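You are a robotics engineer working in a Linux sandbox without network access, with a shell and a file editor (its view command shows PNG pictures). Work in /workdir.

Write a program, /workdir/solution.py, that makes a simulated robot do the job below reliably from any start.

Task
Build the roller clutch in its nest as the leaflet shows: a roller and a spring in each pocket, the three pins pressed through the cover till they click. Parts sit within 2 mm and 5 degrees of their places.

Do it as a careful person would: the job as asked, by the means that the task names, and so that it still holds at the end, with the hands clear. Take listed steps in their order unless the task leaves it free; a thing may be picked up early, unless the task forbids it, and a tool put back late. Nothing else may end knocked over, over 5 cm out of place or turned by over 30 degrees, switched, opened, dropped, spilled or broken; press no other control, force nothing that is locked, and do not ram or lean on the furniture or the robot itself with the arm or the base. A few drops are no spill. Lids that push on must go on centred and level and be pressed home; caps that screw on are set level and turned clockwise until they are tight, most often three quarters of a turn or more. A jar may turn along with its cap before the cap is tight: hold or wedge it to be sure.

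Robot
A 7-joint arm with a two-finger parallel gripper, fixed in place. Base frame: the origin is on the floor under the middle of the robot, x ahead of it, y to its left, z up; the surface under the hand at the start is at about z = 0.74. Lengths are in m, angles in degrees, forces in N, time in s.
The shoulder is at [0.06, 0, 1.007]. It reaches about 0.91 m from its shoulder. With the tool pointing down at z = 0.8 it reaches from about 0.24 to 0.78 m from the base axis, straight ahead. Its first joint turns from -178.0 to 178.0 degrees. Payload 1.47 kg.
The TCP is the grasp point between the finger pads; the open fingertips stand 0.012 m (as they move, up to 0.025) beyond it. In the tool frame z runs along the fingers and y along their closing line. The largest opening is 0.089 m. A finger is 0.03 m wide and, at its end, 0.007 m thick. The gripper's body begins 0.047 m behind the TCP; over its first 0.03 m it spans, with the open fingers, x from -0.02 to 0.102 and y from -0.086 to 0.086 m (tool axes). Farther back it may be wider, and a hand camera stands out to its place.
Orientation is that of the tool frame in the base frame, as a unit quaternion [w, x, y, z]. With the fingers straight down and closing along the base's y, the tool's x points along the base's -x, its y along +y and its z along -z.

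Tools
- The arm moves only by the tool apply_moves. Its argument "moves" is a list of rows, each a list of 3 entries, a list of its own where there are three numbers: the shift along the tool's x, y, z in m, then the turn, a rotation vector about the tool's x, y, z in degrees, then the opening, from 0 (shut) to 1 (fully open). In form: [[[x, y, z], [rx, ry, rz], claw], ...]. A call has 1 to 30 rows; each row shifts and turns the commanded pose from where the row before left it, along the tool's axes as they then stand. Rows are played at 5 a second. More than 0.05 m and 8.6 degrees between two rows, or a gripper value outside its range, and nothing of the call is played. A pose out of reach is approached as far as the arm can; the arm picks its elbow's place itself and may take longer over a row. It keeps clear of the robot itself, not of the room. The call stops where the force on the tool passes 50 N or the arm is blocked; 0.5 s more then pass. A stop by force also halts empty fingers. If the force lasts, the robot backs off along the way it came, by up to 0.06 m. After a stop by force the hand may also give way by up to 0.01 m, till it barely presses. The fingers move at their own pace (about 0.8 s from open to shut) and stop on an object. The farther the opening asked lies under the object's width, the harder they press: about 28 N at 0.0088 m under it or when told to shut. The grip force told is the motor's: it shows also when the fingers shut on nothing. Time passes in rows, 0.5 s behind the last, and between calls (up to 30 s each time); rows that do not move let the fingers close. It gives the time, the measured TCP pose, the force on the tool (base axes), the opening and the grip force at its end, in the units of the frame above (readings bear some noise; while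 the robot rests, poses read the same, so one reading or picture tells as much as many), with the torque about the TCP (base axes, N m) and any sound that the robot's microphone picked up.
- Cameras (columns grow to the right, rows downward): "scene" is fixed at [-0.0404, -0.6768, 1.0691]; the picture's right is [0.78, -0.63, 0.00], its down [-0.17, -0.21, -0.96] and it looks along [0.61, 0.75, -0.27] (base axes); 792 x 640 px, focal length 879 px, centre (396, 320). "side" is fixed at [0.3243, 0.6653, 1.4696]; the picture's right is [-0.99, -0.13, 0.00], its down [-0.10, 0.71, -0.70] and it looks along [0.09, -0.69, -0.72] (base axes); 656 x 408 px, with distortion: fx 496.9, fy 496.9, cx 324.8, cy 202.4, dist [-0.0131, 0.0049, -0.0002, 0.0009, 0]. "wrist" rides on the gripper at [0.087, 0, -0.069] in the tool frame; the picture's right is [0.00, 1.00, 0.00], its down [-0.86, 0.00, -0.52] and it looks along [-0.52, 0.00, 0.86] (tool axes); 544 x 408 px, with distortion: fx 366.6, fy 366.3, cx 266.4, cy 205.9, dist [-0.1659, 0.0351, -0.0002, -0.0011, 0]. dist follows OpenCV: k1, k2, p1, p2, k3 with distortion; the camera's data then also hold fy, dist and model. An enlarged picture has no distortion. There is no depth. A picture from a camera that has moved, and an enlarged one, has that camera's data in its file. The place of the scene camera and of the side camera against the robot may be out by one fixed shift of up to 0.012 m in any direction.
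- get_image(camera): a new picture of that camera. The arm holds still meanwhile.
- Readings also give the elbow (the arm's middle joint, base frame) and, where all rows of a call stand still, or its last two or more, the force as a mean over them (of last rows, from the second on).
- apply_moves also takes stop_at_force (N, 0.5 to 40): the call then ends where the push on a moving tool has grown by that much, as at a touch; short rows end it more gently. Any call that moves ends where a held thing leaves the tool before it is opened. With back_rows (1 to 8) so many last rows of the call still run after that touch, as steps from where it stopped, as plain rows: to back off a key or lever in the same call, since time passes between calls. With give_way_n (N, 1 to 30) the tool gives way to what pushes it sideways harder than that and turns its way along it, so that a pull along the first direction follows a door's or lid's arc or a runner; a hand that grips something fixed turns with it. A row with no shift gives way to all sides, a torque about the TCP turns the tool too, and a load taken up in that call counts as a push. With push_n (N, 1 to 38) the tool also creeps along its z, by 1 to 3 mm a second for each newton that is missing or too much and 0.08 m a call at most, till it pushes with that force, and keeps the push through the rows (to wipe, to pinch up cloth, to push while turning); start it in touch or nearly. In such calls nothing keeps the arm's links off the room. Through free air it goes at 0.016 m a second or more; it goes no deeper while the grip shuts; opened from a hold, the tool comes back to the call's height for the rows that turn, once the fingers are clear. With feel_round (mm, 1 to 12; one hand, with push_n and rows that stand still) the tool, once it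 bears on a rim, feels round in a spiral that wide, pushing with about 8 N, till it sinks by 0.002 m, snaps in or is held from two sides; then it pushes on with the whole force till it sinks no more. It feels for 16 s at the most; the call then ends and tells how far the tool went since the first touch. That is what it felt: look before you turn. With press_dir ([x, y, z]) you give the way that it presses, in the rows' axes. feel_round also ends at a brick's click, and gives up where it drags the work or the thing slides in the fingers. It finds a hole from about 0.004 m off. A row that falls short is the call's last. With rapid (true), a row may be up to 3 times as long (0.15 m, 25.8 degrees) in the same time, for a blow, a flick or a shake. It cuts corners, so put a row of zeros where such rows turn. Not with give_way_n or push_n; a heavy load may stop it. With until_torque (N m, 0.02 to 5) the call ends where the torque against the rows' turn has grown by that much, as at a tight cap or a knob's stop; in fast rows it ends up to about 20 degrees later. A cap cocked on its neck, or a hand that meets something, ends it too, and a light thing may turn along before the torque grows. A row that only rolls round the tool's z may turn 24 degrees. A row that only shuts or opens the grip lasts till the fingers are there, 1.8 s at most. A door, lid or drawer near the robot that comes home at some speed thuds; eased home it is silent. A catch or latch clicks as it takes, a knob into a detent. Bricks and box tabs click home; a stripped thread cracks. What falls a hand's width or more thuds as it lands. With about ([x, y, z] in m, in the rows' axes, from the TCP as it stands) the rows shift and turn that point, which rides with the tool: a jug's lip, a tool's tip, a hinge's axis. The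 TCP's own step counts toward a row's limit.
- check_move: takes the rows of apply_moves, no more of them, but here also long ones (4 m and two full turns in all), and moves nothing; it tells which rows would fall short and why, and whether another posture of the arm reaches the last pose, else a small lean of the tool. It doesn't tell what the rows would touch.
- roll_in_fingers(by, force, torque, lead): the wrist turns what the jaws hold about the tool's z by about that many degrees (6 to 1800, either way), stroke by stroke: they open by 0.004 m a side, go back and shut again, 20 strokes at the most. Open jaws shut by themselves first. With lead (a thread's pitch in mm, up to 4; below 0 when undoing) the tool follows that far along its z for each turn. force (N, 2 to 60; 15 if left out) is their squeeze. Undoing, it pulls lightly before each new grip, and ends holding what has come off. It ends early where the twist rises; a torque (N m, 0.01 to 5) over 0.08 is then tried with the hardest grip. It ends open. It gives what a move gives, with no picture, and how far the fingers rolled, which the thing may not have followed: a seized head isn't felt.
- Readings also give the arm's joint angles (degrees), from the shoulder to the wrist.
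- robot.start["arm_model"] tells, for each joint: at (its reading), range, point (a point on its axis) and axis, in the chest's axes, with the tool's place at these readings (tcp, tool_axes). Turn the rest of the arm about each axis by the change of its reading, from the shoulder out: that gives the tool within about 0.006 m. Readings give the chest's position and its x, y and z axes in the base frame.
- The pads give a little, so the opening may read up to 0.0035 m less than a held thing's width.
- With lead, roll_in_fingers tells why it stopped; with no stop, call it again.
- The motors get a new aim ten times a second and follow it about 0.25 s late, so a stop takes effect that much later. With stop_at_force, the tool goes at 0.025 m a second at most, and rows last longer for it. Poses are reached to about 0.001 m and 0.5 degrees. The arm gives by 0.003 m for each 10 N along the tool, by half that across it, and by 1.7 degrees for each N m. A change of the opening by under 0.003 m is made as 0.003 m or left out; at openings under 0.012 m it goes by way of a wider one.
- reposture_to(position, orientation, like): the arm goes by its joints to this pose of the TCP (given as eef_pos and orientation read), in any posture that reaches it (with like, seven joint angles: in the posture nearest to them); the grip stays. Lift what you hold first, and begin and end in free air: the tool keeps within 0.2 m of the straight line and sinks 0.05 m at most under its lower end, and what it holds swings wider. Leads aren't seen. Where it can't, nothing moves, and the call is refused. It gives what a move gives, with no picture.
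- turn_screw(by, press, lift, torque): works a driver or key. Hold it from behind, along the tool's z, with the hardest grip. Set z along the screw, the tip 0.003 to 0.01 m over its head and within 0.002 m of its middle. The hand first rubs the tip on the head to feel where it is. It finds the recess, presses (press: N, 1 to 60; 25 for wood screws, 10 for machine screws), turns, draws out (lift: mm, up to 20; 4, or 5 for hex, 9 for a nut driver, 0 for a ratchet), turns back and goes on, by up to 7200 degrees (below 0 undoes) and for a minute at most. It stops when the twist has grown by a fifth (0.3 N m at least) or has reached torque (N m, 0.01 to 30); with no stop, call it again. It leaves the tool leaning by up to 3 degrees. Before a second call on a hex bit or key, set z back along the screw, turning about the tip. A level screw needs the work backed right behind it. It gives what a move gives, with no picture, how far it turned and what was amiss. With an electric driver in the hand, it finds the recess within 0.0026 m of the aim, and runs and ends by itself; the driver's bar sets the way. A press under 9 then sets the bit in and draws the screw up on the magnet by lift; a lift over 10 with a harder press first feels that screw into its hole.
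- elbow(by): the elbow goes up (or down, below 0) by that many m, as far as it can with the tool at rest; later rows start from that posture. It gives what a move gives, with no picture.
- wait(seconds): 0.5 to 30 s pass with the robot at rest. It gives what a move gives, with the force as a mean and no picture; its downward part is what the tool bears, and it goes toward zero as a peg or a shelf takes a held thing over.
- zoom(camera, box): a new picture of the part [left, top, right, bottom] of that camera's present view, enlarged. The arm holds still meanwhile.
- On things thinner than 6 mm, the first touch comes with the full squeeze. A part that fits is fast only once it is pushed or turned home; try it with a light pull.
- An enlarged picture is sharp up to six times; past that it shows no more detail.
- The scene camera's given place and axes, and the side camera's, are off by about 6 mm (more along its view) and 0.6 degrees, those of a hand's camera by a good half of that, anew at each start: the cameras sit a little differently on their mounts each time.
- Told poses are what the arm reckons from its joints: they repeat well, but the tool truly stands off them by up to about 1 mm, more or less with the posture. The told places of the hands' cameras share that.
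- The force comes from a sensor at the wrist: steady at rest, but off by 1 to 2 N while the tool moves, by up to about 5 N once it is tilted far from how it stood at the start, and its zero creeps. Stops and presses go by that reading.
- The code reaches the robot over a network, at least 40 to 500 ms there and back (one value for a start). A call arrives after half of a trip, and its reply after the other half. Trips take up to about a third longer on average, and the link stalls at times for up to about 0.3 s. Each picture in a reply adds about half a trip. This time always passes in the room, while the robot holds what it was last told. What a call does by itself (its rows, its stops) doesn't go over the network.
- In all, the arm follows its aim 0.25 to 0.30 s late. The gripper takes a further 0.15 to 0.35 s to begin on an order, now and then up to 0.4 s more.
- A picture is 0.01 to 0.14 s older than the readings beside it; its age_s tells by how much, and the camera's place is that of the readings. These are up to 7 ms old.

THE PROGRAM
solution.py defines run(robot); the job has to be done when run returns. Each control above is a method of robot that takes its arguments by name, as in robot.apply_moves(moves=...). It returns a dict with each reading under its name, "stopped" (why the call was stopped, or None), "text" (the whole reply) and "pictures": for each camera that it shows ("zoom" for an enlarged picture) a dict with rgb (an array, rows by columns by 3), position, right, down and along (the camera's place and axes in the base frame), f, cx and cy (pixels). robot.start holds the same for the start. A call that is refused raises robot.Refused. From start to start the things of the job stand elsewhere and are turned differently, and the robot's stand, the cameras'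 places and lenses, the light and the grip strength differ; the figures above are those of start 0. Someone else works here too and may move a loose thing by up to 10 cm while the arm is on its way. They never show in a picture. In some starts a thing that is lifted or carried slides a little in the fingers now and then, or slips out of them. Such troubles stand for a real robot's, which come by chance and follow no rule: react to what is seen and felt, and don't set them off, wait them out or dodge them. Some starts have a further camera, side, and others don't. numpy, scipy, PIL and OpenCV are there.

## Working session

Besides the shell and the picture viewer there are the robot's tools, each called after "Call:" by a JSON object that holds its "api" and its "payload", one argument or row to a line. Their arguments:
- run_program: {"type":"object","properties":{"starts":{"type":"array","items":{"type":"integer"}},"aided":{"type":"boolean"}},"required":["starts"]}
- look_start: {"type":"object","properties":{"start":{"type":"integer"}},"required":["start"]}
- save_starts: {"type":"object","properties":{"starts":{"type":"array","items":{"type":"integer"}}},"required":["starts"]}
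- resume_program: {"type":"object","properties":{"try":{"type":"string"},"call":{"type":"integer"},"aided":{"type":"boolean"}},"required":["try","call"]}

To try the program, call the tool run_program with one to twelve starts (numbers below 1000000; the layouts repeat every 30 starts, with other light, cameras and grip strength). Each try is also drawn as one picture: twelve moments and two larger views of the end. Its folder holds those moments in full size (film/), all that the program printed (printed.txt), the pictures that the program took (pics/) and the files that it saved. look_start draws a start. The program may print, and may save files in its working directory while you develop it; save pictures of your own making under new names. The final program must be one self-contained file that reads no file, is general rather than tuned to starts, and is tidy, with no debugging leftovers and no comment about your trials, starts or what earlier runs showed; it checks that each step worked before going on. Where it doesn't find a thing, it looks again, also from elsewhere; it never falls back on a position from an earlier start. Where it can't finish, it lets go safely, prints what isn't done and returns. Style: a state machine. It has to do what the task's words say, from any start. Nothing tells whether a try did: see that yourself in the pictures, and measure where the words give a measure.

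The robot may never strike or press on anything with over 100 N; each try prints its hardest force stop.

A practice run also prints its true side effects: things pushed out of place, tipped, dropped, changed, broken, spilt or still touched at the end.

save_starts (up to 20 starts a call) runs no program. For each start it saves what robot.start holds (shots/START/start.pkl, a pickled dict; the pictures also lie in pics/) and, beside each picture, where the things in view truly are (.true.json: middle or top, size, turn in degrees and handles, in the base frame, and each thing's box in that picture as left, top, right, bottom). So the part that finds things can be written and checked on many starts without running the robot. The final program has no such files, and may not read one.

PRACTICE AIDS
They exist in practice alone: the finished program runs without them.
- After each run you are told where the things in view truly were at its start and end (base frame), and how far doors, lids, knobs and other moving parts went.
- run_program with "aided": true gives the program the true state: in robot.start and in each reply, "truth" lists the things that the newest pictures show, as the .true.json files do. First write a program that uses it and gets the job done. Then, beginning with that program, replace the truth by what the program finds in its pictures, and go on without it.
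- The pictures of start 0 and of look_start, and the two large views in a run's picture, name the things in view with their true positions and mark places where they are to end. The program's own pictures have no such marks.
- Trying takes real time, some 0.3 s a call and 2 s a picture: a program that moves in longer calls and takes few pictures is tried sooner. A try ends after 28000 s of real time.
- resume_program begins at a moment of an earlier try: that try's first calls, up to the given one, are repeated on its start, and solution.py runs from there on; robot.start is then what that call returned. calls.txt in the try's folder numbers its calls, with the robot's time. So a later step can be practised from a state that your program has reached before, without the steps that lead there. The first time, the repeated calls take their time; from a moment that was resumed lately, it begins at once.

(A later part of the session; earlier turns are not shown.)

Call:
{"api": "run_program", "payload": {
  "starts": [0]
}}

```text
start 0: the program ran to its end; ended at 729 s after 553 calls; force stops 0; side effects: none; picture: runs/010_start0/film.png
truly, at the start (base frame, m): clutch roller middle [0.317, 0.222, 0.749], turned -149.0 degrees; accordion spring middle [0.376, 0.159, 0.749], turned 69.0 degrees; clutch roller middle [0.413, -0.085, 0.749], turned -8.0 degrees; accordion spring middle [0.438, 0.256, 0.749], turned 114.0 degrees; clutch roller middle [0.704, -0.021, 0.749], turned -51.0 degrees; accordion spring middle [0.446, 0.115, 0.749], turned -172.0 degrees; clutch roller middle [0.433, 0.01, 0.749], turned 178.0 degrees; accordion spring middle [0.373, 0.315, 0.749], turned -97.0 degrees; clutch roller middle [0.417, -0.019, 0.749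], turned -21.0 degrees; accordion spring middle [0.395, 0.021, 0.749], turned -19.0 degrees; clutch roller middle [0.697, 0.079, 0.749], turned 12.0 degrees; accordion spring middle [0.661, -0.02, 0.745], turned -173.0 degrees; bronze thrust ring middle [0.715, 0.169, 0.744], turned -180.0 degrees; inner race middle [0.394, 0.075, 0.757], turned 84.0 degrees; clutch cover middle [0.355, -0.223, 0.748], turned -12.0 degrees; locking pin middle [0.502, -0.225, 0.752], turned 108.0 degrees
truly, at the end (base frame, m): clutch roller middle [0.542, 0.036, 0.773], turned 143.0 degrees; accordion spring middle [0.578, -0.011, 0.773], turned 90.0 degrees; clutch roller middle [0.594, 0.035, 0.773], turned 29.0 degrees; accordion spring middle [0.546, -0.005, 0.773], turned 30.0 degrees; clutch roller middle [0.568, 0.05, 0.773], turned -143.0 degrees; accordion spring middle [0.599, 0.013, 0.773], turned 159.0 degrees; clutch roller middle [0.566, -0.01, 0.773], turned 29.0 degrees; accordion spring middle [0.535, 0.027, 0.773], turned 155.0 degrees; clutch roller middle [0.593, 0.004, 0.773], turned -54.0 degrees; accordion spring middle [0.557, 0.051, 0.773], turned -87.0 degrees; clutch roller middle [0.541, 0.005, 0.773], turned 29.0 degrees; accordion spring middle [0.661, -0.022, 0.745], turned 83.0 degrees; bronze thrust ring middle [0.568, 0.02, 0.76], turned 127.0 degrees; inner race middle [0.567, 0.019, 0.781], turned 77.0 degrees; clutch cover middle [0.355, -0.223, 0.748], turned -12.0 degrees; locking pin middle [0.502, -0.225, 0.752], turned 108.0 degrees
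set_down: there is no free spot on the bench
set_down: there is no free spot on the bench
set_down: there is no free spot on the bench
set_down: there is no free spot on the bench
set_down: there is no free spot on the bench
set_down: there is no free spot on the bench
set_down: there is no free spot on the bench
Not done: spring, cover, pin, pin, pin
```

```bash
cd /workdir && L=runs/010_start0/log.txt; grep -v '^   #' $L | cut -c1-200 | grep -E 'calib|inspect|housing d|held|reached|!!' | head -84; sed -n '/^approach.* roller2/,/^approach.* roller3/p' $L | cut -c1-190
```

```text
calibrate #4 
  calib 8 [ 1.48 -1.48 -0.35] [ 0.02 -0.28 -0.19] [568.39  18.96  -0.61] 90.01998335985512 0.15003776753776268
  inspect ring [715.45 169.32   5.54] y0.0 t0 s0.47 foot 1.54 moved [0.46 0.1  1.31]
  housing d[-0.14  0.35 -0.6 ] yaw-0.07 s0.71
  held exp[-0.53 -0.03 26.16] dfoot[-0.03  0.09 -0.  ] dmid[ 0.03  0.09 -0.  ] rot[-0.   -0.86  0.2 ] s0.51
  reached 43.3373622235692
  housing d[-0.56  0.22 -0.07] yaw-0.91 s0.66
  inspect race [394.53  74.74  18.29] y0.0 t0 s0.66 foot 1.29 moved [ 0.73 -0.15  0.5 ]
  housing d[-0.51  0.36 -0.6 ] yaw-0.88 s0.73
  held exp[-0.6   0.07 47.11] dfoot[0.28 0.14 0.  ] dmid[0.25 0.14 0.  ] rot[ 0.    0.09 -0.15] s0.66
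  reached 26.89987093466798
  housing d[-0.35  0.02  0.02] yaw-0.83 s0.64
  inspect roller [705.13 -21.71  11.53] y0.0 t0 s0.74 foot 2.03 moved [ 0.82 -0.62  2.01]
  housing d[-0.84  0.24  0.37] yaw-0.91 s0.64
  held exp[ 6.78 -0.04 36.39] dfoot[ 0.54  0.1  -0.  ] dmid[ 0.53  0.1  -0.  ] rot[0.   0.09 0.03] s0.74
  reached 34.631478222814415
  housing d[-0.57  0.05  0.24] yaw-0.91 s0.57
  inspect roller [317.71 221.44  10.81] y0.0 t0 s0.77 foot 1.31 moved [1.05 0.05 1.63]
  housing d[-0.58  0.18  0.05] yaw-0.95 s0.70
  held exp[ 7.2   0.   35.99] dfoot[0.78 0.17 0.  ] dmid[0.8  0.17 0.  ] rot[-0.   -0.15 -0.06] s0.72
  reached 35.16290857461019
  housing d[-0.64  0.34  0.18] yaw-1.02 s0.63
  inspect roller [697.71  78.39  10.64] y0.0 t0 s0.80 foot 1.14 moved [ 0.8  -0.52  0.34]
  housing d[-0.64  0.31  0.27] yaw-0.91 s0.70
  held exp[ 6.6   0.04 36.66] dfoot[ 0.38  0.06 -0.  ] dmid[ 0.35  0.06 -0.  ] rot[ 0.    0.16 -0.11] s0.67
  reached 34.499860033557404
  housing d[-0.47  0.38  0.14] yaw-0.93 s0.66
  inspect roller [432.81   8.94  10.41] y0.0 t0 s0.80 foot 0.91 moved [-0.86 -0.64  1.03]
  housing d[-0.49  0.39  0.32] yaw-0.90 s0.64
  held exp[ 7.2   0.   36.26] dfoot[-0.22  0.1  -0.  ] dmid[-0.22  0.1  -0.  ] rot[ 0.    0.01 -0.07] s0.71
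  reached 34.925145129936844
  housing d[-0.74  0.77  0.53] yaw0.30 s0.41
  inspect roller [418.18 -19.66  10.95] y0.0 t0 s0.76 foot 1.45 moved [ 0.49 -0.55  1.37]
  housing d[-1.3   0.54 -0.04] yaw-0.86 s0.58
  held exp[-7.79 -0.04 36.13] dfoot[0.2  0.06 0.  ] dmid[ 0.19  0.06 -0.  ] rot[0.   0.04 0.01] s0.61
  reached 35.0040413557452
  housing d[-0.61  0.41 -0.05] yaw-1.04 s0.60
  inspect roller [414.08 -85.33  11.12] y-0.0 t0 s0.80 foot 1.62 moved [ 0.31 -0.52  1.54]
  housing d[-1.43 -0.11  0.12] yaw-0.93 s0.60
  held exp[-7.8  -0.03 36.15] dfoot[0.18 0.06 0.  ] dmid[0.14 0.06 0.  ] rot[0.   0.21 0.01] s0.65
  reached 35.407361705787665
  housing d[-0.53  0.19  0.1 ] yaw-0.96 s0.63
  inspect spring [395.48  19.9   10.79] y161.4 t0 s0.73 foot 1.29 moved [ 0.26 -0.61  0.48]
  housing d[-0.5   0.19  0.43] yaw-0.86 s0.58
  held exp[ 7.09  0.   36.52] dfoot[0.17 0.09 0.  ] dmid[0.14 0.09 0.  ] rot[-0.    0.22 -0.02] s0.73
  reached 34.65529470460711
  housing d[-0.58  0.14  0.34] yaw-0.76 s0.50
  inspect spring [662.19 -20.68   6.36] y90.9 t89 s0.70 foot 0.62 moved [ 0.73 -0.45  0.64]
!! set_down Mishap('there is no free spot on the bench')
  inspect spring [373.19 314.79  10.96] y82.1 t0 s0.76 foot 1.46 moved [0.06 0.44 0.48]
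  housing d[-0.68  0.11  0.35] yaw-0.92 s0.67
  held exp[ 6.97 -0.03 35.94] dfoot[ 0.94  0.09 -0.  ] dmid[0.98 0.09 0.  ] rot[ 0.   -0.22 -0.32] s0.77
  reached 35.118043321892905
  housing d[-0.53  0.14  0.19] yaw-0.92 s0.58
  inspect spring [662.37 -20.34   7.14] y86.6 t89 s0.74 foot 1.4 moved [ 0.14 -0.63  0.44]
!! set_down Mishap('there is no free spot on the bench')
  inspect spring [437.75 256.01  10.36] y116.6 t0 s0.61 foot 0.86 moved [-0.32  0.03 -0.64]
  housing d[-0.69  0.18  0.13] yaw-0.92 s0.69
  held exp[ 7.   -0.02 36.37] dfoot[0.73 0.09 0.  ] dmid[0.72 0.09 0.  ] rot[-0.    0.06 -1.47] s0.67
  reached 34.39925674856387
  housing d[-0.48  0.19  0.34] yaw-0.94 s0.64
  inspect spring [377.24 158.71  11.08] y68.8 t0 s0.75 foot 1.58 moved [ 0.3   0.21 -0.06]
  housing d[-0.48  0.15  0.44] yaw-0.90 s0.63
  held exp[ 7.12 -0.01 36.03] dfoot[ 1.12  0.14 -0.  ] dmid[ 1.18  0.14 -0.  ] rot[-0.   -0.35 -0.56] s0.78
  reached 33.82772975113371
  housing d[-0.23  0.79  0.6 ] yaw0.25 s0.43
  inspect spring [661.87 -20.31   6.16] y117.4 t92 s0.66 foot 0.28 moved [ 0.14 -1.03  3.25]
!! set_down Mishap('there is no free spot on the bench')
  inspect spring [662.03 -20.55   5.96] y114.2 t92 s0.67 foot 0.04 moved [-0.25 -0.84 -0.6 ]
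!! set_down Mishap('there is no free spot on the bench')
  inspect spring [446.78 114.64  11.13] y8.9 t0 s0.75 foot 1.63 moved [ 0.13 -0.53  0.11]
  housing d[-1.54  0.6  -0.44] yaw-1.01 s0.66
  held exp[-7.11 -0.02 37.07] dfoot[-0.76  0.07  0.  ] dmid[-0.79  0.07  0.  ] rot[-0.    0.18 -0.73] s0.64
  reached 34.28802284689088
  housing d[-0.37  0.32  0.14] yaw-0.82 s0.55
  inspect spring [662.2  -21.03   6.2 ] y80.7 t89 s0.69 foot 0.47 moved [-0.08 -0.68 -0.14]
!! set_down Mishap('there is no free spot on the bench')
  inspect spring [661.73 -21.67   6.03] y115.1 t92 s0.66 foot 0.07 moved [-0.62 -0.83 -0.4 ]
!! set_down Mishap('there is no free spot on the bench')
  inspect spring [661.78 -22.04   6.11] y128.2 t93 s0.66 foot 0.05 moved [ 0.24 -1.06 -0.9 ]
!! set_down Mishap('there is no free spot on the bench')
approach #94 roller2
   #95 t119.1 apply_moves n6 {'rapid': True} p[636.2 -21.3  78.3] e[ 0.15 -0.25 -0.21] w26.4 F[-0.5, 0.2, 0.1] J[-5, 30, 4, 101, -3, 48, 0]  {'mean force': [-0.23, 0.28, 0.05], "joints allow
   #97 t121.4 apply_moves n7 {'rapid': True} p[680.7 -21.2  59.7] e[ 0.06 -0.12  0.29] w26.4 F[-0.5, 0.2, 0.2] J[-5, 39, 4, 88, -3, 51, 0]  {'mean force': [-0.31, 0.18, -0.05], "joints allow
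  inspect roller [705.13 -21.71  11.53] y0.0 t0 s0.74 foot 2.03 moved [ 0.82 -0.62  2.01]
  grasp Grasp(purpose='fit', p=array([697.63, -21.71,  38.55]), yaw=np.float64(0.0), pitch=0.0, width=12.0, cost=np.float64(0.006500700033657741), final_pitch=0.0, opening=22)
pick #98 roller2
   #99 t123.8 apply_moves n7 {'rapid': True} p[697.4 -21.8  50.8] e[-0.24 -0.12  0.19] w22.4 F[-0.5, 0.2, 0.0] J[-4, 43, 3, 83, -3, 52, 0]  {'mean force': [-0.19, 0.18, -0.51], "joints allow
   #100 t126.0 apply_moves n8 {'stop_at_force': 4} p[698.2 -21.4  38.4] e[ 0.36  0.19 -0.01] w22.4 F[-0.6, 0.3, 0.1] J[-4, 45, 3, 83, -3, 51, 0]  {"joints allow a turn about the tool's z of"
   #101 t127.9 apply_moves n3 {} p[698.2 -21.4  38.4] e[ 0.36  0.19 -0.01] w12.0 F[-0.6, 0.2, 0.1] J[-4, 45, 3, 83, -3, 51, 0]  {'mean force': [-0.59, 0.27, 0.09], "joints allow a turn about
carry #101 roller2
   #102 t132.4 apply_moves n19 {'rapid': False} p[568.3  56.2  96.8] e[-0.17 -0.01  0.01] w12.0 F[-0.4, 0.3, -0.1] J[15, 17, -9, 117, 4, 45, 93]  {'mean force': [-0.39, 0.28, -0.26], "joints
  housing d[-0.84  0.24  0.37] yaw-0.91 s0.64
  held exp[ 6.78 -0.04 36.39] dfoot[ 0.54  0.1  -0.  ] dmid[ 0.53  0.1  -0.  ] rot[0.   0.09 0.03] s0.74
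insert #104 roller2
   #105 t134.1 apply_moves n3 {'rapid': False} p[568.1  56.8  85.3] e[0.03 0.29 0.11] w12.0 F[-0.4, 0.3, 0.0] J[15, 19, -9, 117, 4, 43, 92]  {'mean force': [-0.38, 0.27, -0.23], "joints allo
   #106 t136.9 apply_moves n11 {'stop_at_force': 6} p[567.9  56.5  70.8] e[-0.17  0.3  -0.19] w12.0 F[-0.4, 0.3, -0.1] J[15, 20, -9, 118, 5, 41, 92]  {"joints allow a turn about the tool's z
   #107 t138.6 apply_moves n3 {} p[567.9  56.5  70.9] e[-0.17  0.3  -0.09] w18.4 F[-0.5, 0.1, 0.1] J[15, 20, -9, 118, 5, 41, 92]  {'mean force': [-0.51, 0.21, 0.07], "joints allow a turn abo
   #108 t139.6 apply_moves n2 {'rapid': False} p[568.1  56.1  95.9] e[ 0.03 -0.11 -0.09] w18.4 F[-0.5, 0.2, 0.0] J[15, 17, -9, 117, 4, 45, 93]  {"joints allow a turn about the tool's z of": 
  reached 34.631478222814415
check #108 roller2
   #109 t141.3 apply_moves n5 {'rapid': True} p[568.6  59.3 110.2] e[ 0.23 -0.21  0.11] w18.4 F[-0.2, 0.1, -0.2] J[16, 16, -9, 116, 3, 47, 93]  {'mean force': [-0.31, 0.22, -0.12], "joints a
  housing d[-0.57  0.05  0.24] yaw-0.91 s0.57
approach #110 roller3
```

```bash
cd /workdir && cat build.sh && wc -l src/*.py dev/*.py && cat src/a_head.py src/b_shapes.py src/c_vision.py
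```

```text
#!/bin/sh
cd /workdir; cat src/[a-h]_*.py > dev/core.py
if [ "$1" = final ]; then cp dev/core.py solution.py; else cat dev/core.py dev/dbg.py > solution.py; fi
python3 -m py_compile solution.py
    92 src/a_head.py
   104 src/b_shapes.py
   152 src/c_vision.py
   145 src/d_arm.py
   137 src/e_find.py
   132 src/f_map.py
   179 src/g_plan.py
   329 src/h_job.py
    48 dev/base.py
  1270 dev/core.py
    62 dev/dbg.py
    30 dev/e1.py
    43 dev/e2.py
    44 dev/e3.py
    34 dev/e4.py
    33 dev/e5.py
    38 dev/fit0.py
    15 dev/lib.py
    14 dev/m1.py
    15 dev/mont.py
     9 dev/s1.py
    19 dev/t1.py
    53 dev/t2.py
    42 dev/t3.py
    19 dev/t4.py
    34 dev/t5.py
    16 dev/t6.py
     9 dev/view.py
  3117 total
"""Builds the roller clutch in its nest: ring, race, six rollers, six springs, cover, three pins.

Everything is found with the wrist camera, by laying edge models of the parts over its pictures.
Lengths are in mm and angles in degrees; z is counted from the bench top.
"""
from dataclasses import dataclass
from functools import lru_cache
from itertools import product

import cv2
import numpy as np
from scipy import ndimage
from scipy.optimize import least_squares
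from scipy.spatial.transform import Rotation

BENCH = np.array([0.0, 0.0, 740.0])
SHOULDER = np.array([60.0, 0.0, 267.0])
UP = np.array([0.0, 0.0, 1.0])


# ---------------------------------------------------------------- geometry

def vec(*values):
    return np.array(values, float)


def turn(x=0.0, y=0.0, z=0.0):
    """Rotation matrix of a rotation vector."""
    return cv2.Rodrigues(np.radians(vec(x, y, z)))[0]


def wrap(angle, period=360.0):
    return (angle + period / 2) % period - period / 2


def heading(v):
    return np.degrees(np.arctan2(v[1], v[0]))


def toward(angle):
    return vec(np.cos(np.radians(angle)), np.sin(np.radians(angle)), 0)


def apart(a, b):
    """Distance in the plane of the bench."""
    return np.hypot(a[0] - b[0], a[1] - b[1])


class Pose:
    """A rigid placement; `a @ b` chains two of them and `a(points)` maps points."""

    def __init__(self, p=(0, 0, 0), axes=np.eye(3)):
        self.p, self.axes = np.array(p, float), axes

    def __call__(self, points):
        return np.asarray(points, float) @ self.axes.T + self.p

    def __matmul__(self, other):
        return Pose(self(other.p), self.axes @ other.axes)

    def inverse(self):
        return Pose(-self.p @ self.axes, self.axes.T)

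    def shifted(self, by):
        return Pose(self.p + by, self.axes)

    @property
    def yaw(self):
        return heading(self.axes[:, 0])

    @property
    def tilt(self):
        return np.degrees(np.arccos(np.clip(self.axes[2, 2], -1, 1)))


def tool_pose(p, yaw, pitch=0.0):
    """Fingers down, camera side toward `yaw`; a positive pitch swings the fingertips that way."""
    return Pose(p, turn(z=yaw) @ np.diag([1.0, -1.0, -1.0]) @ turn(y=pitch))


def tool_angles(pose):
    return heading(pose.axes[:, 1]) + 90, np.degrees(np.arctan2(pose.axes[2, 0], -pose.axes[2, 2]))


def bearing(p):
    return heading(p - SHOULDER)


def around_shoulder(radius, angle, z):
    return vec(SHOULDER[0], SHOULDER[1], z) + radius * toward(angle)


# ---------------------------------------------------------------- models of the parts

def circle(radius, z, centre=(0, 0), count=None):
    """Points on a level circle, each followed by its tangent."""
    a = np.linspace(0, 2 * np.pi, count or int(16 + 2 * radius), endpoint=False)
    return np.c_[centre[0] + radius * np.cos(a), centre[1] + radius * np.sin(a), z + 0 * a, -np.sin(a), np.cos(a), 0 * a]


def line(a, b):
    """Points on a straight edge, each followed by its tangent."""
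    a, b = vec(*a), vec(*b)
    length = np.linalg.norm(b - a)
    t = np.linspace(0, 1, int(length / 1.5) + 3)[1:-1, None]
    return np.c_[a + t * (b - a), np.tile((b - a) / length, (len(t), 1))]


class Shape:
    """A solid swept round its z axis, with the edges that it shows in a picture."""
    RAY = vec(0.5, 1, 2, 3.5, 5.5, 8, 11, 15, 20, 26, 33, 42)

    def __init__(self, profile, edges, walls=()):
        self.edges, self.walls = np.vstack(edges), walls
        self.radius, self.height = np.max(profile, axis=0)
        self.middle = vec(0, 0, self.height / 2)
        self.hull = np.vstack([circle(r, z, count=24)[:, :3] for r, z in profile])
        solid = np.zeros((int(self.height * 10) + 5, int(self.radius * 10) + 5), np.uint8)
        cv2.fillPoly(solid, [np.int32(np.array(profile) * 10)], 1)
        solid[0] = 0
        self.solid = cv2.erode(solid, np.ones((5, 5), np.uint8)) > 0

    def radial(self, points):
        return np.hypot(points[..., 0], points[..., 1])

    def outline(self, eye):
        """The edges seen from `eye` (in the part's frame), flanks of round walls included."""
        edges = [self.edges]
        for radius, low, high in self.walls:
            if np.hypot(*eye[:2]) > 2 * radius:
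                spread = np.degrees(np.arccos(radius / np.hypot(*eye[:2])))
                for side in (-spread, spread):
                    foot = radius * toward(heading(eye) + side)
                    edges.append(line(foot + low * UP, foot + high * UP))
        edges = np.vstack(edges)
        sight = eye - edges[:, :3]
        sight /= np.linalg.norm(sight, axis=1, keepdims=True)
        probes = edges[:, None, :3] + sight[:, None] * self.RAY[:, None]
        rows = np.clip(probes[..., 2] * 10, 0, self.solid.shape[0] - 1).astype(int)
        columns = np.clip(self.radial(probes) * 10, 0, self.solid.shape[1] - 1).astype(int)
        end_on = np.abs((sight * edges[:, 3:]).sum(1)) > 0.97
        return edges[~self.solid[rows, columns].any(1) & ~end_on]


class SpringShape(Shape):
    """The folded strip fills a prism whose long faces are slightly slanted."""
    HALF_LENGTH, HALF_WIDTH, SLANT, HEIGHT = 5.2, 3.7, -0.117, 19.0

    def __init__(self):
        a, b, h = self.HALF_LENGTH, self.HALF_WIDTH, self.HEIGHT
        corners = [(x, y + self.SLANT * x) for x, y in ((a, b), (-a, b), (-a, -b), (a, -b))]
        edges = []
        for first, second in zip(corners, corners[1:] + corners[:1]):
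            edges += [line((*first, z), (*second, z)) for z in (0, h)] + [line((*first, 0), (*first, h))]
        super().__init__([(0, 0), (a, 0), (a, h), (0, h)], edges)
        self.hull = np.array(list(product((-5.25, 5.25), (-4.35, 4.35), (0, h))))

    def radial(self, points):
        across = np.abs(points[..., 1] - self.SLANT * points[..., 0]) * self.HALF_LENGTH / self.HALF_WIDTH
        return np.maximum(np.abs(points[..., 0]), across)


def turned(profile, rims, walls, more=()):
    return Shape(profile, [circle(*rim) for rim in rims] + list(more), walls)


HOUSING_TOP, POCKET_FLOOR, RING_SEAT, PLATE_TOP, COVER_PLATE = 45.0, 24.0, 16.0, 12.0, 6.0
PIN_CIRCLE, FIRST_HOLE = 42.42, -22.05


def housing_shape():
    pocket = [(25, -7.34), (37.66, -7.34), (38.3, 6.6), (37.23, 16.77), (24.38, 16.77), (24.38, 9)]
    rim = np.vstack([line((*a, HOUSING_TOP), (*b, HOUSING_TOP)) for a, b in zip(pocket, pocket[1:])])
    pockets = [(rim.reshape(-1, 3) @ turn(z=60 * k).T).reshape(-1, 6) for k in range(6)]
    holes = [circle(3.9, HOUSING_TOP, PIN_CIRCLE * toward(FIRST_HOLE + 120 * k)) for k in range(3)]
    profile = [(25, PLATE_TOP), (50, PLATE_TOP), (50, HOUSING_TOP), (25, HOUSING_TOP)]
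    return turned(profile, [(50, HOUSING_TOP)], [], pockets + holes)


SHAPES = {
    "housing": housing_shape(),
    "ring": turned([(17, 0), (24, 0), (24, 7.4), (23.4, 8), (17.6, 8), (17, 7.4)],
                   [(23.4, 8), (17.6, 8), (24, 7.4), (17, 7.4), (24, 0.5)], []),
    "race": turned([(17, 0), (24, 0), (24, 19.4), (23.4, 20), (21, 20), (21, 32.5), (19.5, 34), (17.8, 34), (17, 33.2)],
                   [(19.5, 34), (17.8, 34), (21, 32.5), (17, 33.2), (23.4, 20), (24, 0.5)], [(24, 1, 19), (21, 21, 32)]),
    "cover": turned([(21.3, 0), (50.5, 0), (50.5, 5.4), (50, 6), (28.3, 6), (28.3, 16.3), (27.6, 17), (22, 17), (21.3, 16.3)],
                    [(50, 6), (27.6, 17), (22, 17)], [],
                    [circle(3.9, 6, PIN_CIRCLE * toward(120 * k)) for k in range(3)]),
    "roller": turned([(0, 0), (5.2, 0), (6, 0.8), (6, 18.2), (5.2, 19), (0, 19)],
                     [(5.2, 19), (6, 18.2), (6, 0.8), (5.2, 0)], [(6, 1, 18)]),
    "spring": SpringShape(),
    "pin": turned([(0, 0), (2.4, 0), (3, 0.6), (3, 16), (6, 16), (6, 24), (5, 25), (0, 25)],
                  [(5, 25), (6, 24), (6, 16), (3, 0.6)], [(6, 16, 24), (3, 1, 16)]),
}


# ---------------------------------------------------------------- pictures and model fitting

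def camera_mount():
    along = vec(-0.517, 0, 0.856) / np.hypot(0.517, 0.856)
    return Pose((87.0, 0, -69.3), np.c_[(0, 1, 0), np.cross(along, (0, 1, 0)), along])


MOUNT = camera_mount()


class View:
    """An enlarged wrist picture with its camera's place and its edges."""

    def __init__(self, picture, mount_error):
        axes = Rotation.from_matrix(np.c_[picture["right"], picture["down"], picture["along"]]).as_matrix()
        self.told = Pose(1000 * vec(*picture["position"]) - BENCH, axes)
        self.camera = self.told @ mount_error
        self.f, self.centre = picture["f"], vec(picture["cx"], picture["cy"]) - 0.5
        self.rgb = np.asarray(picture["rgb"])
        self.size = vec(*self.rgb.shape[1::-1])
        self.hidden = np.zeros(self.rgb.shape[:2], np.uint8)
        self.image = cv2.GaussianBlur(np.log(self.rgb.astype(np.float32) + 40), (0, 0), 0.9)
        red, green, blue = cv2.split(np.log(cv2.GaussianBlur(self.rgb.astype(np.float32), (0, 0), 2) + 3))
        self.hue, self.light = np.dstack([green - (red + blue) / 2, blue - red]), green
        gx, gy = (cv2.Sobel(self.image, -1, a, 1 - a, scale=1 / 8) for a in (1, 0))
        strongest = (gx ** 2 + gy ** 2).argmax(2)[..., None]
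        gx, gy = (np.take_along_axis(g, strongest, 2)[..., 0] for g in (gx, gy))
        self.slope = np.hypot(gx, gy)
        self.faint = max(3.5 * float(np.median(self.slope)), 0.006)
        scaled = [np.clip(g * 100 / self.faint, -20000, 20000).astype(np.int16) for g in (gx, gy)]
        self.edge = cv2.Canny(*scaled, 100, 200, L2gradient=True) > 0
        self.normal = np.arctan2(gy, gx)
        self.fields = {}

    @property
    def tool(self):
        return self.told @ MOUNT.inverse()

    def project(self, points):
        q = (points - self.camera.p) @ self.camera.axes
        return q[..., :2] / np.maximum(q[..., 2:], 1) * self.f + self.centre

    def onto_level(self, pixels, z):
        rays = np.c_[(pixels - self.centre) / self.f, np.ones(len(pixels))] @ self.camera.axes.T
        return self.camera.p + rays * (z - self.camera.p[2]) / np.minimum(rays[:, 2:], -0.05)

    def scale(self, point):
        """Pixels for each mm at that point."""
        return self.f / max((point - self.camera.p) @ self.camera.axes[:, 2], 1)

    def shows(self, pixels, margin=3):
        inside = ((pixels > margin) & (pixels < self.size - 1 - margin)).all(-1)
        return inside & (self.lookup(self.hidden, pixels) == 0)

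    def lookup(self, image, pixels):
        at = np.clip(np.rint(pixels), 0, self.size - 1).astype(int)
        return image[at[..., 1], at[..., 0]]

    def hide(self, points):
        """Leaves out what lies behind the convex body with these corners."""
        cv2.fillConvexPoly(self.hidden, cv2.convexHull(np.int32(self.project(points))), 1)

    def field(self, blur):
        """Edge directions (as doubled angles), spread over `blur` pixels."""
        blur = round(max(blur, 1))
        if blur not in self.fields:
            doubled = np.dstack([np.cos(2 * self.normal), np.sin(2 * self.normal)]) * self.edge[..., None]
            spread = cv2.GaussianBlur(doubled, (0, 0), blur) * 2.5 * blur
            self.fields[blur] = spread / np.maximum(np.linalg.norm(spread, axis=2, keepdims=True), 1)
        return self.fields[blur]

    def trace(self, shape, pose):
        """Where the model's edges fall in the picture: points in space, pixels and normals."""
        edges = shape.outline(pose.inverse()(self.camera.p))
        points = pose(edges[:, :3])
        pixels = self.project(points)
        along = self.project(points + 0.01 * edges[:, 3:] @ pose.axes.T) - pixels
        normals = along[:, ::-1] * (1, -1) / np.linalg.norm(along, axis=1, keepdims=True)
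        keep = self.shows(pixels)
        return points[keep], pixels[keep], normals[keep]

    def nearest_edges(self, pixels, normals, reach):
        """How far along each normal the picture's edge lies (pixels), and how clear it is (0 to 1)."""
        stride = max(0.5, reach / 12)
        steps = np.arange(-np.ceil(reach / stride) - 2, np.ceil(reach / stride) + 2.5) * stride
        across = pixels[:, None] + normals[:, None] * steps[:, None]
        profile = 0
        for side in (-1.5, 0, 1.5):
            at = (across + side * (normals[:, ::-1] * (1, -1))[:, None]).astype(np.float32)
            profile = profile + cv2.remap(self.image, at, None, cv2.INTER_LINEAR, borderMode=cv2.BORDER_REPLICATE)
        slope = np.abs(profile[:, 2:] - profile[:, :-2]).max(2) / (6 * stride * self.faint)
        before, here, after, steps = slope[:, :-2], slope[:, 1:-1], slope[:, 2:], steps[2:-2]
        merit = ((here > before) & (here >= after)) * np.minimum(here, 4) * np.exp(-(steps / reach) ** 2)
        best = np.arange(len(pixels)), merit.argmax(1)
        bend = np.minimum(before[best] - 2 * here[best] + after[best], -1e-6)
        offset = steps[best[1]] + stride * np.clip((before[best] - after[best]) / (2 * bend), -0.5, 0.5)
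        skew = np.cos(self.lookup(self.normal, pixels + normals * offset[:, None]) - np.arctan2(*normals.T[::-1]))
        return offset, (merit[best] > 0) * np.clip(here[best] - 0.6, 0, 1) * (np.abs(skew) > 0.85)


def slide(views, shape, pose, reach, stride=1.0):
    """Tries all level shifts within `reach`; gives the best pose and how well its edges agree."""
    steps = np.arange(-reach, reach + 0.01, stride)
    shifts = np.array([(x, y, 0) for x in steps for y in steps])
    total, count = np.zeros(len(shifts)), 20
    for view in views:
        points, pixels, normals = view.trace(shape, pose)
        middle = pose(shape.middle)
        moved = pixels + (view.project(middle + shifts) - view.project(middle))[:, None]
        doubled = np.c_[normals[:, 0] ** 2 - normals[:, 1] ** 2, 2 * normals[:, 0] * normals[:, 1]]
        total += np.einsum("snk,nk->s", view.lookup(view.field(0.8 * stride * view.scale(middle)), moved), doubled)
        count += len(points)
    return pose.shifted(shifts[total.argmax()]), total.max() / count


LEVEL = vec(5, 5, 0, 0, 0, 20)
STANDING = vec(5, 5, 2, 0, 0, 20)
FREE = vec(5, 5, 3, 15, 15, 20)


def fit(views, shape, pose, play=LEVEL, reach=1.6, frame=np.eye(3)):
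    """Draws a model onto the edges of the pictures; gives its pose and the share of its edges found.

    `play` tells how far it may shift along and turn about the axes of `frame`.
    """
    moved, score = np.zeros(6), 0.0
    for span in (reach, reach, 0.6 * reach, 0.6, 0.4, 0.3, 0.3):
        middle = pose(shape.middle)
        rows, gaps, weights, found = [], [], [], []
        for view in views:
            points, pixels, normals = view.trace(shape, pose)
            if len(points) == 0:
                continue
            scale = view.scale(middle)
            window = max(span * scale, 1.5)
            offset, clear = view.nearest_edges(pixels, normals, window)
            pull = np.stack([((view.project(points + 0.01 * axis) - pixels) * normals).sum(1) * 100 for axis in frame.T], 1)
            rows.append(np.c_[pull, np.radians(np.cross((points - middle) @ frame, pull))] * play / scale)
            gaps.append(offset / scale)
            weights.append(clear / (1 + (2.5 * offset / window) ** 2))
            found.append(clear * np.exp(-(offset / max(0.25 * scale, 1.0)) ** 2))
        if not rows:
            return pose, 0.0
        rows, gaps, weights, found = map(np.concatenate, (rows, gaps, weights, found))
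        step = np.linalg.solve(rows.T * weights @ rows + 0.5 * np.eye(6), rows.T * weights @ gaps - 0.5 * moved)
        moved += step
        spin = turn(*frame @ (step * play)[3:])
        pose = Pose(middle + spin @ (pose.p - middle) + frame @ (step * play)[:3], spin @ pose.axes)
        score = found.sum() / (len(found) + 10)
    return pose, score
```

```bash
cd /workdir && cat src/d_arm.py src/e_find.py
```

```text
# ---------------------------------------------------------------- the arm and the hand

FULL_OPENING = 89.0
STILL = [[0, 0, 0], [0, 0, 0]]


class Mishap(Exception):
    """A step did not go as meant; the job looks again and retries."""


def fingertip(width):
    """How far the fingertips stand beyond the TCP at this opening."""
    return np.sqrt(55 ** 2 - (width / 2 - 9) ** 2) - 29.4


def hand_boxes(width):
    """The hand as boxes (low corner, high corner) in the tool frame, the fingers first."""
    half, tip = width / 2, fingertip(width)
    side = [((-15.5, half, tip - 55), (15.5, half + 7, tip)), ((-8.5, half, tip - 55), (8.5, half + 14, tip - 8)),
            ((-18, 0, -77), (18, half + 42, tip - 55))]
    mirrored = [((a[0], -b[1], a[2]), (b[0], -a[1], b[2])) for a, b in side]
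    body = [((-20, -45, -77), (102, 45, -47)), ((-42, -52, -150), (105, 52, -77)), ((-55, -55, -290), (55, 55, -150))]
    return [box for pair in zip(side, mirrored) for box in pair] + body


def within_reach(pose):
    """Whether the arm gets there with its elbow bent and its last joint clear of its stops."""
    yaw, pitch = tool_angles(pose)
    along = pose.axes[:, 2]
    wrist = pose.p - 247 * along - SHOULDER
    outward = wrist - (wrist @ along) * along
    wrist = wrist - 76 * outward / np.linalg.norm(outward)
    return 170 < np.linalg.norm(wrist) < 632 and abs(wrap(yaw - bearing(pose.p))) < 130 - abs(pitch)


class Arm:
    """Moves the tool to poses in the bench's frame and keeps track of what was commanded."""

    def __init__(self, robot):
        self.robot, self.reply = robot, robot.start
        self.aim = self.pose
        self.twist = -robot.start["joint angles"][6]
        self.opening = FULL_OPENING
        self.mount_error = Pose()

    @property
    def pose(self):
        w, x, y, z = self.reply["orientation"]
        return Pose(1000 * vec(*self.reply["eef_pos"]) - BENCH, Rotation.from_quat([x, y, z, w]).as_matrix())

    @property
    def width(self):
        return 1000 * self.reply["grip_width"]

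    @property
    def lag(self):
        """By how much the tool has settled short of its aim."""
        return np.clip(self.aim.p - self.pose.p, -1, 1)

    @property
    def force(self):
        return vec(*self.reply["ft_force"])

    def play(self, steps, **options):
        """Plays rows; tells whether all of them ran."""
        claw = float(np.clip(self.opening / FULL_OPENING, 0, 1))
        for first in range(0, len(steps), 30):
            self.reply = self.robot.apply_moves(moves=[[*step, claw] for step in steps[first:first + 30]], **options)
            if self.reply["stopped"] or "out of reach" in self.reply["text"]:
                self.aim, self.twist = self.pose, -self.reply["joint angles"][6]
                return False
        return True

    def way_to(self, goal, stride, swing):
        """Poses along an arc round the shoulder that never take the last joint through its stops."""
        def coordinates(pose):
            yaw, pitch = tool_angles(pose)
            return vec(apart(pose.p, SHOULDER), bearing(pose.p), pose.p[2], wrap(yaw - bearing(pose.p)), pitch)

        first, last = coordinates(self.aim), coordinates(goal)
        first[3] = self.twist + wrap(first[3] - self.twist)
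        way = last - first
        length = np.linalg.norm([way[0], np.radians(way[1]) * max(first[0], last[0]), way[2]])
        count = int(max(length / stride, np.hypot(way[1] + way[3], way[4]) / swing)) + 1
        return [tool_pose(around_shoulder(radius, angle, z), angle + twist, pitch)
                for radius, angle, z, twist, pitch in np.linspace(first, last, count + 1)[1:]]

    def steps_to(self, goal, stride, swing):
        """The rows to a pose, rounded as the robot rounds them."""
        steps = []
        for pose in self.way_to(goal, stride, swing):
            change = self.aim.inverse() @ pose
            shift = np.round(change.p, 1)
            spin = np.round(Rotation.from_matrix(change.axes).as_rotvec(degrees=True), 1)
            self.aim = self.aim @ Pose(shift, turn(*spin))
            steps.append([(shift / 1000).tolist(), spin.tolist()])
        self.twist = wrap(tool_angles(goal)[0] - bearing(goal.p))
        return steps

    def move(self, *goals, brisk=False, settle=2):
        """Goes through free air by way of these poses."""
        steps = []
        for goal in goals:
            if np.linalg.norm(goal.p - self.aim.p) > 0.2 or np.abs(goal.axes - self.aim.axes).max() > 0.003:
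                steps += self.steps_to(goal, *((80, 20) if brisk else (40, 8))) + [STILL]
        if not self.play(steps + [STILL] * (settle - 1), rapid=brisk):
            raise Mishap(f"the move ended early ({self.reply['stopped'] or 'out of reach'})")

    def feel(self, goal, force, stride=2.0):
        """Goes gently toward a pose; tells whether it got there without meeting that force."""
        return self.play(self.steps_to(goal, stride, 2) + [STILL], stop_at_force=force)

    def grip(self, opening):
        self.opening = opening
        self.play([STILL] * 3)

    def raise_elbow(self):
        """Brings the elbow back up where it has drifted sideways, which uses up the last joint's range."""
        elbow = 1000 * vec(*self.reply["elbow"]) - BENCH - SHOULDER
        if abs(elbow @ toward(bearing(self.aim.p) + 90)) > 110:
            self.reply = self.robot.elbow(by=0.3)
            self.aim = self.pose

    def zoom(self, box):
        reply = self.robot.zoom(camera="wrist", box=[int(round(edge)) for edge in box])
        view = View(reply["pictures"]["zoom"], self.mount_error)
        for box in hand_boxes(self.width)[:6]:
            view.hide(view.tool(list(product(*zip(*box)))))
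        return view

    def look_at(self, point, span):
        """A picture that shows `span` mm to each side of a point."""
        q = (self.pose @ MOUNT @ self.mount_error).inverse()(point)
        slant = q[:2] / q[2]
        pixel = vec(266.4, 205.9) + 366.6 * slant * (1 - 0.166 * slant @ slant)
        half = np.clip(366.6 * span / q[2], 34, 204) * vec(4 / 3, 1)
        centre = np.clip(pixel, half, vec(544, 408) - half)
        return self.zoom([*(centre - half), *(centre + half)])


def camera_over(point, yaw, pitch):
    """The tool pose that puts the camera at that point."""
    return tool_pose(point, yaw, pitch) @ Pose(-MOUNT.p)


# ---------------------------------------------------------------- finding the parts

SMALL = ("roller", "spring", "pin")
CELL, CORNER, CELLS = 2.0, vec(120, -900), (450, 900)
GRID = np.dstack([*(np.indices(CELLS) * CELL + CORNER[:, None, None]), np.zeros(CELLS)])


@dataclass(eq=False)
class Part:
    kind: str
    pose: Pose
    score: float = 0.0

    @property
    def shape(self):
        return SHAPES[self.kind]

    @property
    def middle(self):
        return self.pose(self.shape.middle)

    @property
    def corners(self):
        return self.pose(self.shape.hull)

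    @property
    def upright(self):
        tilt = self.pose.tilt
        return (tilt if self.kind in ("pin", "race", "cover") else min(tilt, 180 - tilt)) < 8


def cell_of(points):
    at = np.clip(np.rint((np.asarray(points)[..., :2] - CORNER) / CELL), 0, vec(*CELLS) - 1).astype(int)
    return at[..., 0], at[..., 1]


def level_edges(view, z):
    """A picture's edge pixels laid on a level: places, directions of their normals, and length of each."""
    rows, columns = np.nonzero(view.edge & (view.hidden == 0))
    pixels, angle = np.c_[columns, rows].astype(float), view.normal[rows, columns]
    points = view.onto_level(pixels, z)
    along = view.onto_level(pixels + np.c_[-np.sin(angle), np.cos(angle)], z) - points
    return points, np.arctan2(along[:, 0], -along[:, 1]), np.linalg.norm(along, axis=1)


def peaks(votes, least, spacing, most):
    found = np.argwhere((votes == ndimage.maximum_filter(votes, int(spacing / CELL))) & (votes > least))
    return [GRID[i, j] for i, j in sorted(found, key=lambda at: -votes[at[0], at[1]])[:most]]


def round_spots(views, rims, where):
    """Places where level circles (radius, height) may have their centre."""
    votes = np.zeros(CELLS)
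    for view in views:
        tally = np.zeros(CELLS)
        for radius, z in rims:
            points, angle, length = level_edges(view, z)
            for side in (-radius, radius):
                centres = points[:, :2] + side * np.c_[np.cos(angle), np.sin(angle)]
                np.add.at(tally, cell_of(centres), length / radius)
        votes = np.maximum(votes, cv2.GaussianBlur(tally, (0, 0), 1.2))
    return peaks(votes * where, 0.08, 30, 6)


def small_spots(views, where):
    """Places where edges of all directions crowd together, as they do round a small part."""
    votes = np.zeros(CELLS)
    for view in views:
        points, angle, length = level_edges(view, 12)
        sums = np.zeros((3, *CELLS))
        for layer, weight in zip(sums, (1, np.cos(2 * angle), np.sin(2 * angle))):
            np.add.at(layer, cell_of(points), length * weight)
            layer[:] = cv2.GaussianBlur(layer, (0, 0), 6 / CELL) / CELL ** 2
        votes = np.maximum(votes, sums[0] - np.hypot(sums[1], sums[2]))
    return [spot for spot in peaks(votes, 0.04, 14, 600) if where[cell_of(spot)]]


def attitudes(kind):
    """The ways in which a part of this kind may stand, lean or lie."""
    def spun(axes, period, step):
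        return [turn(z=angle) @ axes for angle in range(0, period, step)]

    level, lying = np.eye(3), turn(y=90)
    if kind == "roller":
        return [level] + spun(lying, 180, 20) + spun(turn(y=50), 360, 45)
    if kind == "pin":
        return [level, turn(y=180)] + spun(turn(y=84), 360, 20) + spun(turn(y=35), 360, 30) + spun(turn(y=60), 360, 30)
    if kind == "spring":
        return spun(level, 180, 15) + spun(lying, 180, 15) + spun(lying @ turn(z=90), 180, 15)
    return spun(level, 120, 4) if kind in ("housing", "cover") else [level]


def resting(kind, axes, spot, level):
    """The pose with that attitude whose middle is over `spot` and whose lowest point is on `level`."""
    shape = SHAPES[kind]
    p = spot - axes @ shape.middle
    return Pose((p[0], p[1], level - (shape.hull @ axes[2]).min()), axes)


def seeing(views, point, most=4, margin=6):
    """The pictures that show a point, the most central first."""
    shown = [view for view in views if view.shows(view.project(point), margin * view.scale(point))]
    return sorted(shown, key=lambda view: np.abs(view.project(point) / view.size - 0.5).max())[:most]


def colour_at(views, point, bench_hue):
    """Blueness and brightness (as log ratios) of a small patch, against those of the bench."""
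    shades = []
    for view in views:
        patch = view.project(point + np.array(list(product((-1.5, 0, 1.5), (-1.5, 0, 1.5), (0,)))))
        shades.append((np.median(view.lookup(view.hue, patch)[:, 1]) - bench_hue[1],
                       np.median(view.lookup(view.light, patch)) - np.percentile(view.light[::8, ::8], 65)))
    return np.median(shades, axis=0)


def colour_suits(views, part, bench_hue):
    """Springs are blue, pins have a black head and rollers are grey."""
    blueness, brightness = colour_at(views, part.pose((0, 0, 20.5)) if part.kind == "pin" else part.middle, bench_hue)
    if part.kind == "spring":
        return blueness > 0.35
    return abs(blueness) < 0.3 and (brightness < -0.5 if part.kind == "pin" else brightness > -0.9)


def identify(views, kinds, spot, level, reach, bench_hue=None):
    """The part, of one of these kinds, that best explains the pictures near a spot; None if none does."""
    trials = []
    for kind in kinds:
        stride = 1.5 if reach > 7 or kind not in SMALL else 1.0
        slid = [slide(views, SHAPES[kind], resting(kind, axes, spot, level), reach, stride) for axes in attitudes(kind)]
        for pose, _ in sorted(slid, key=lambda trial: -trial[1])[:3]:
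            part = Part(kind, pose)
            if kind not in SMALL or colour_suits(views, part, bench_hue):
                part.pose, part.score = fit(views, part.shape, pose, STANDING if part.upright else FREE)
                trials.append(part)
    return max(trials, key=lambda part: part.score + 0.06 * part.upright, default=None)
```

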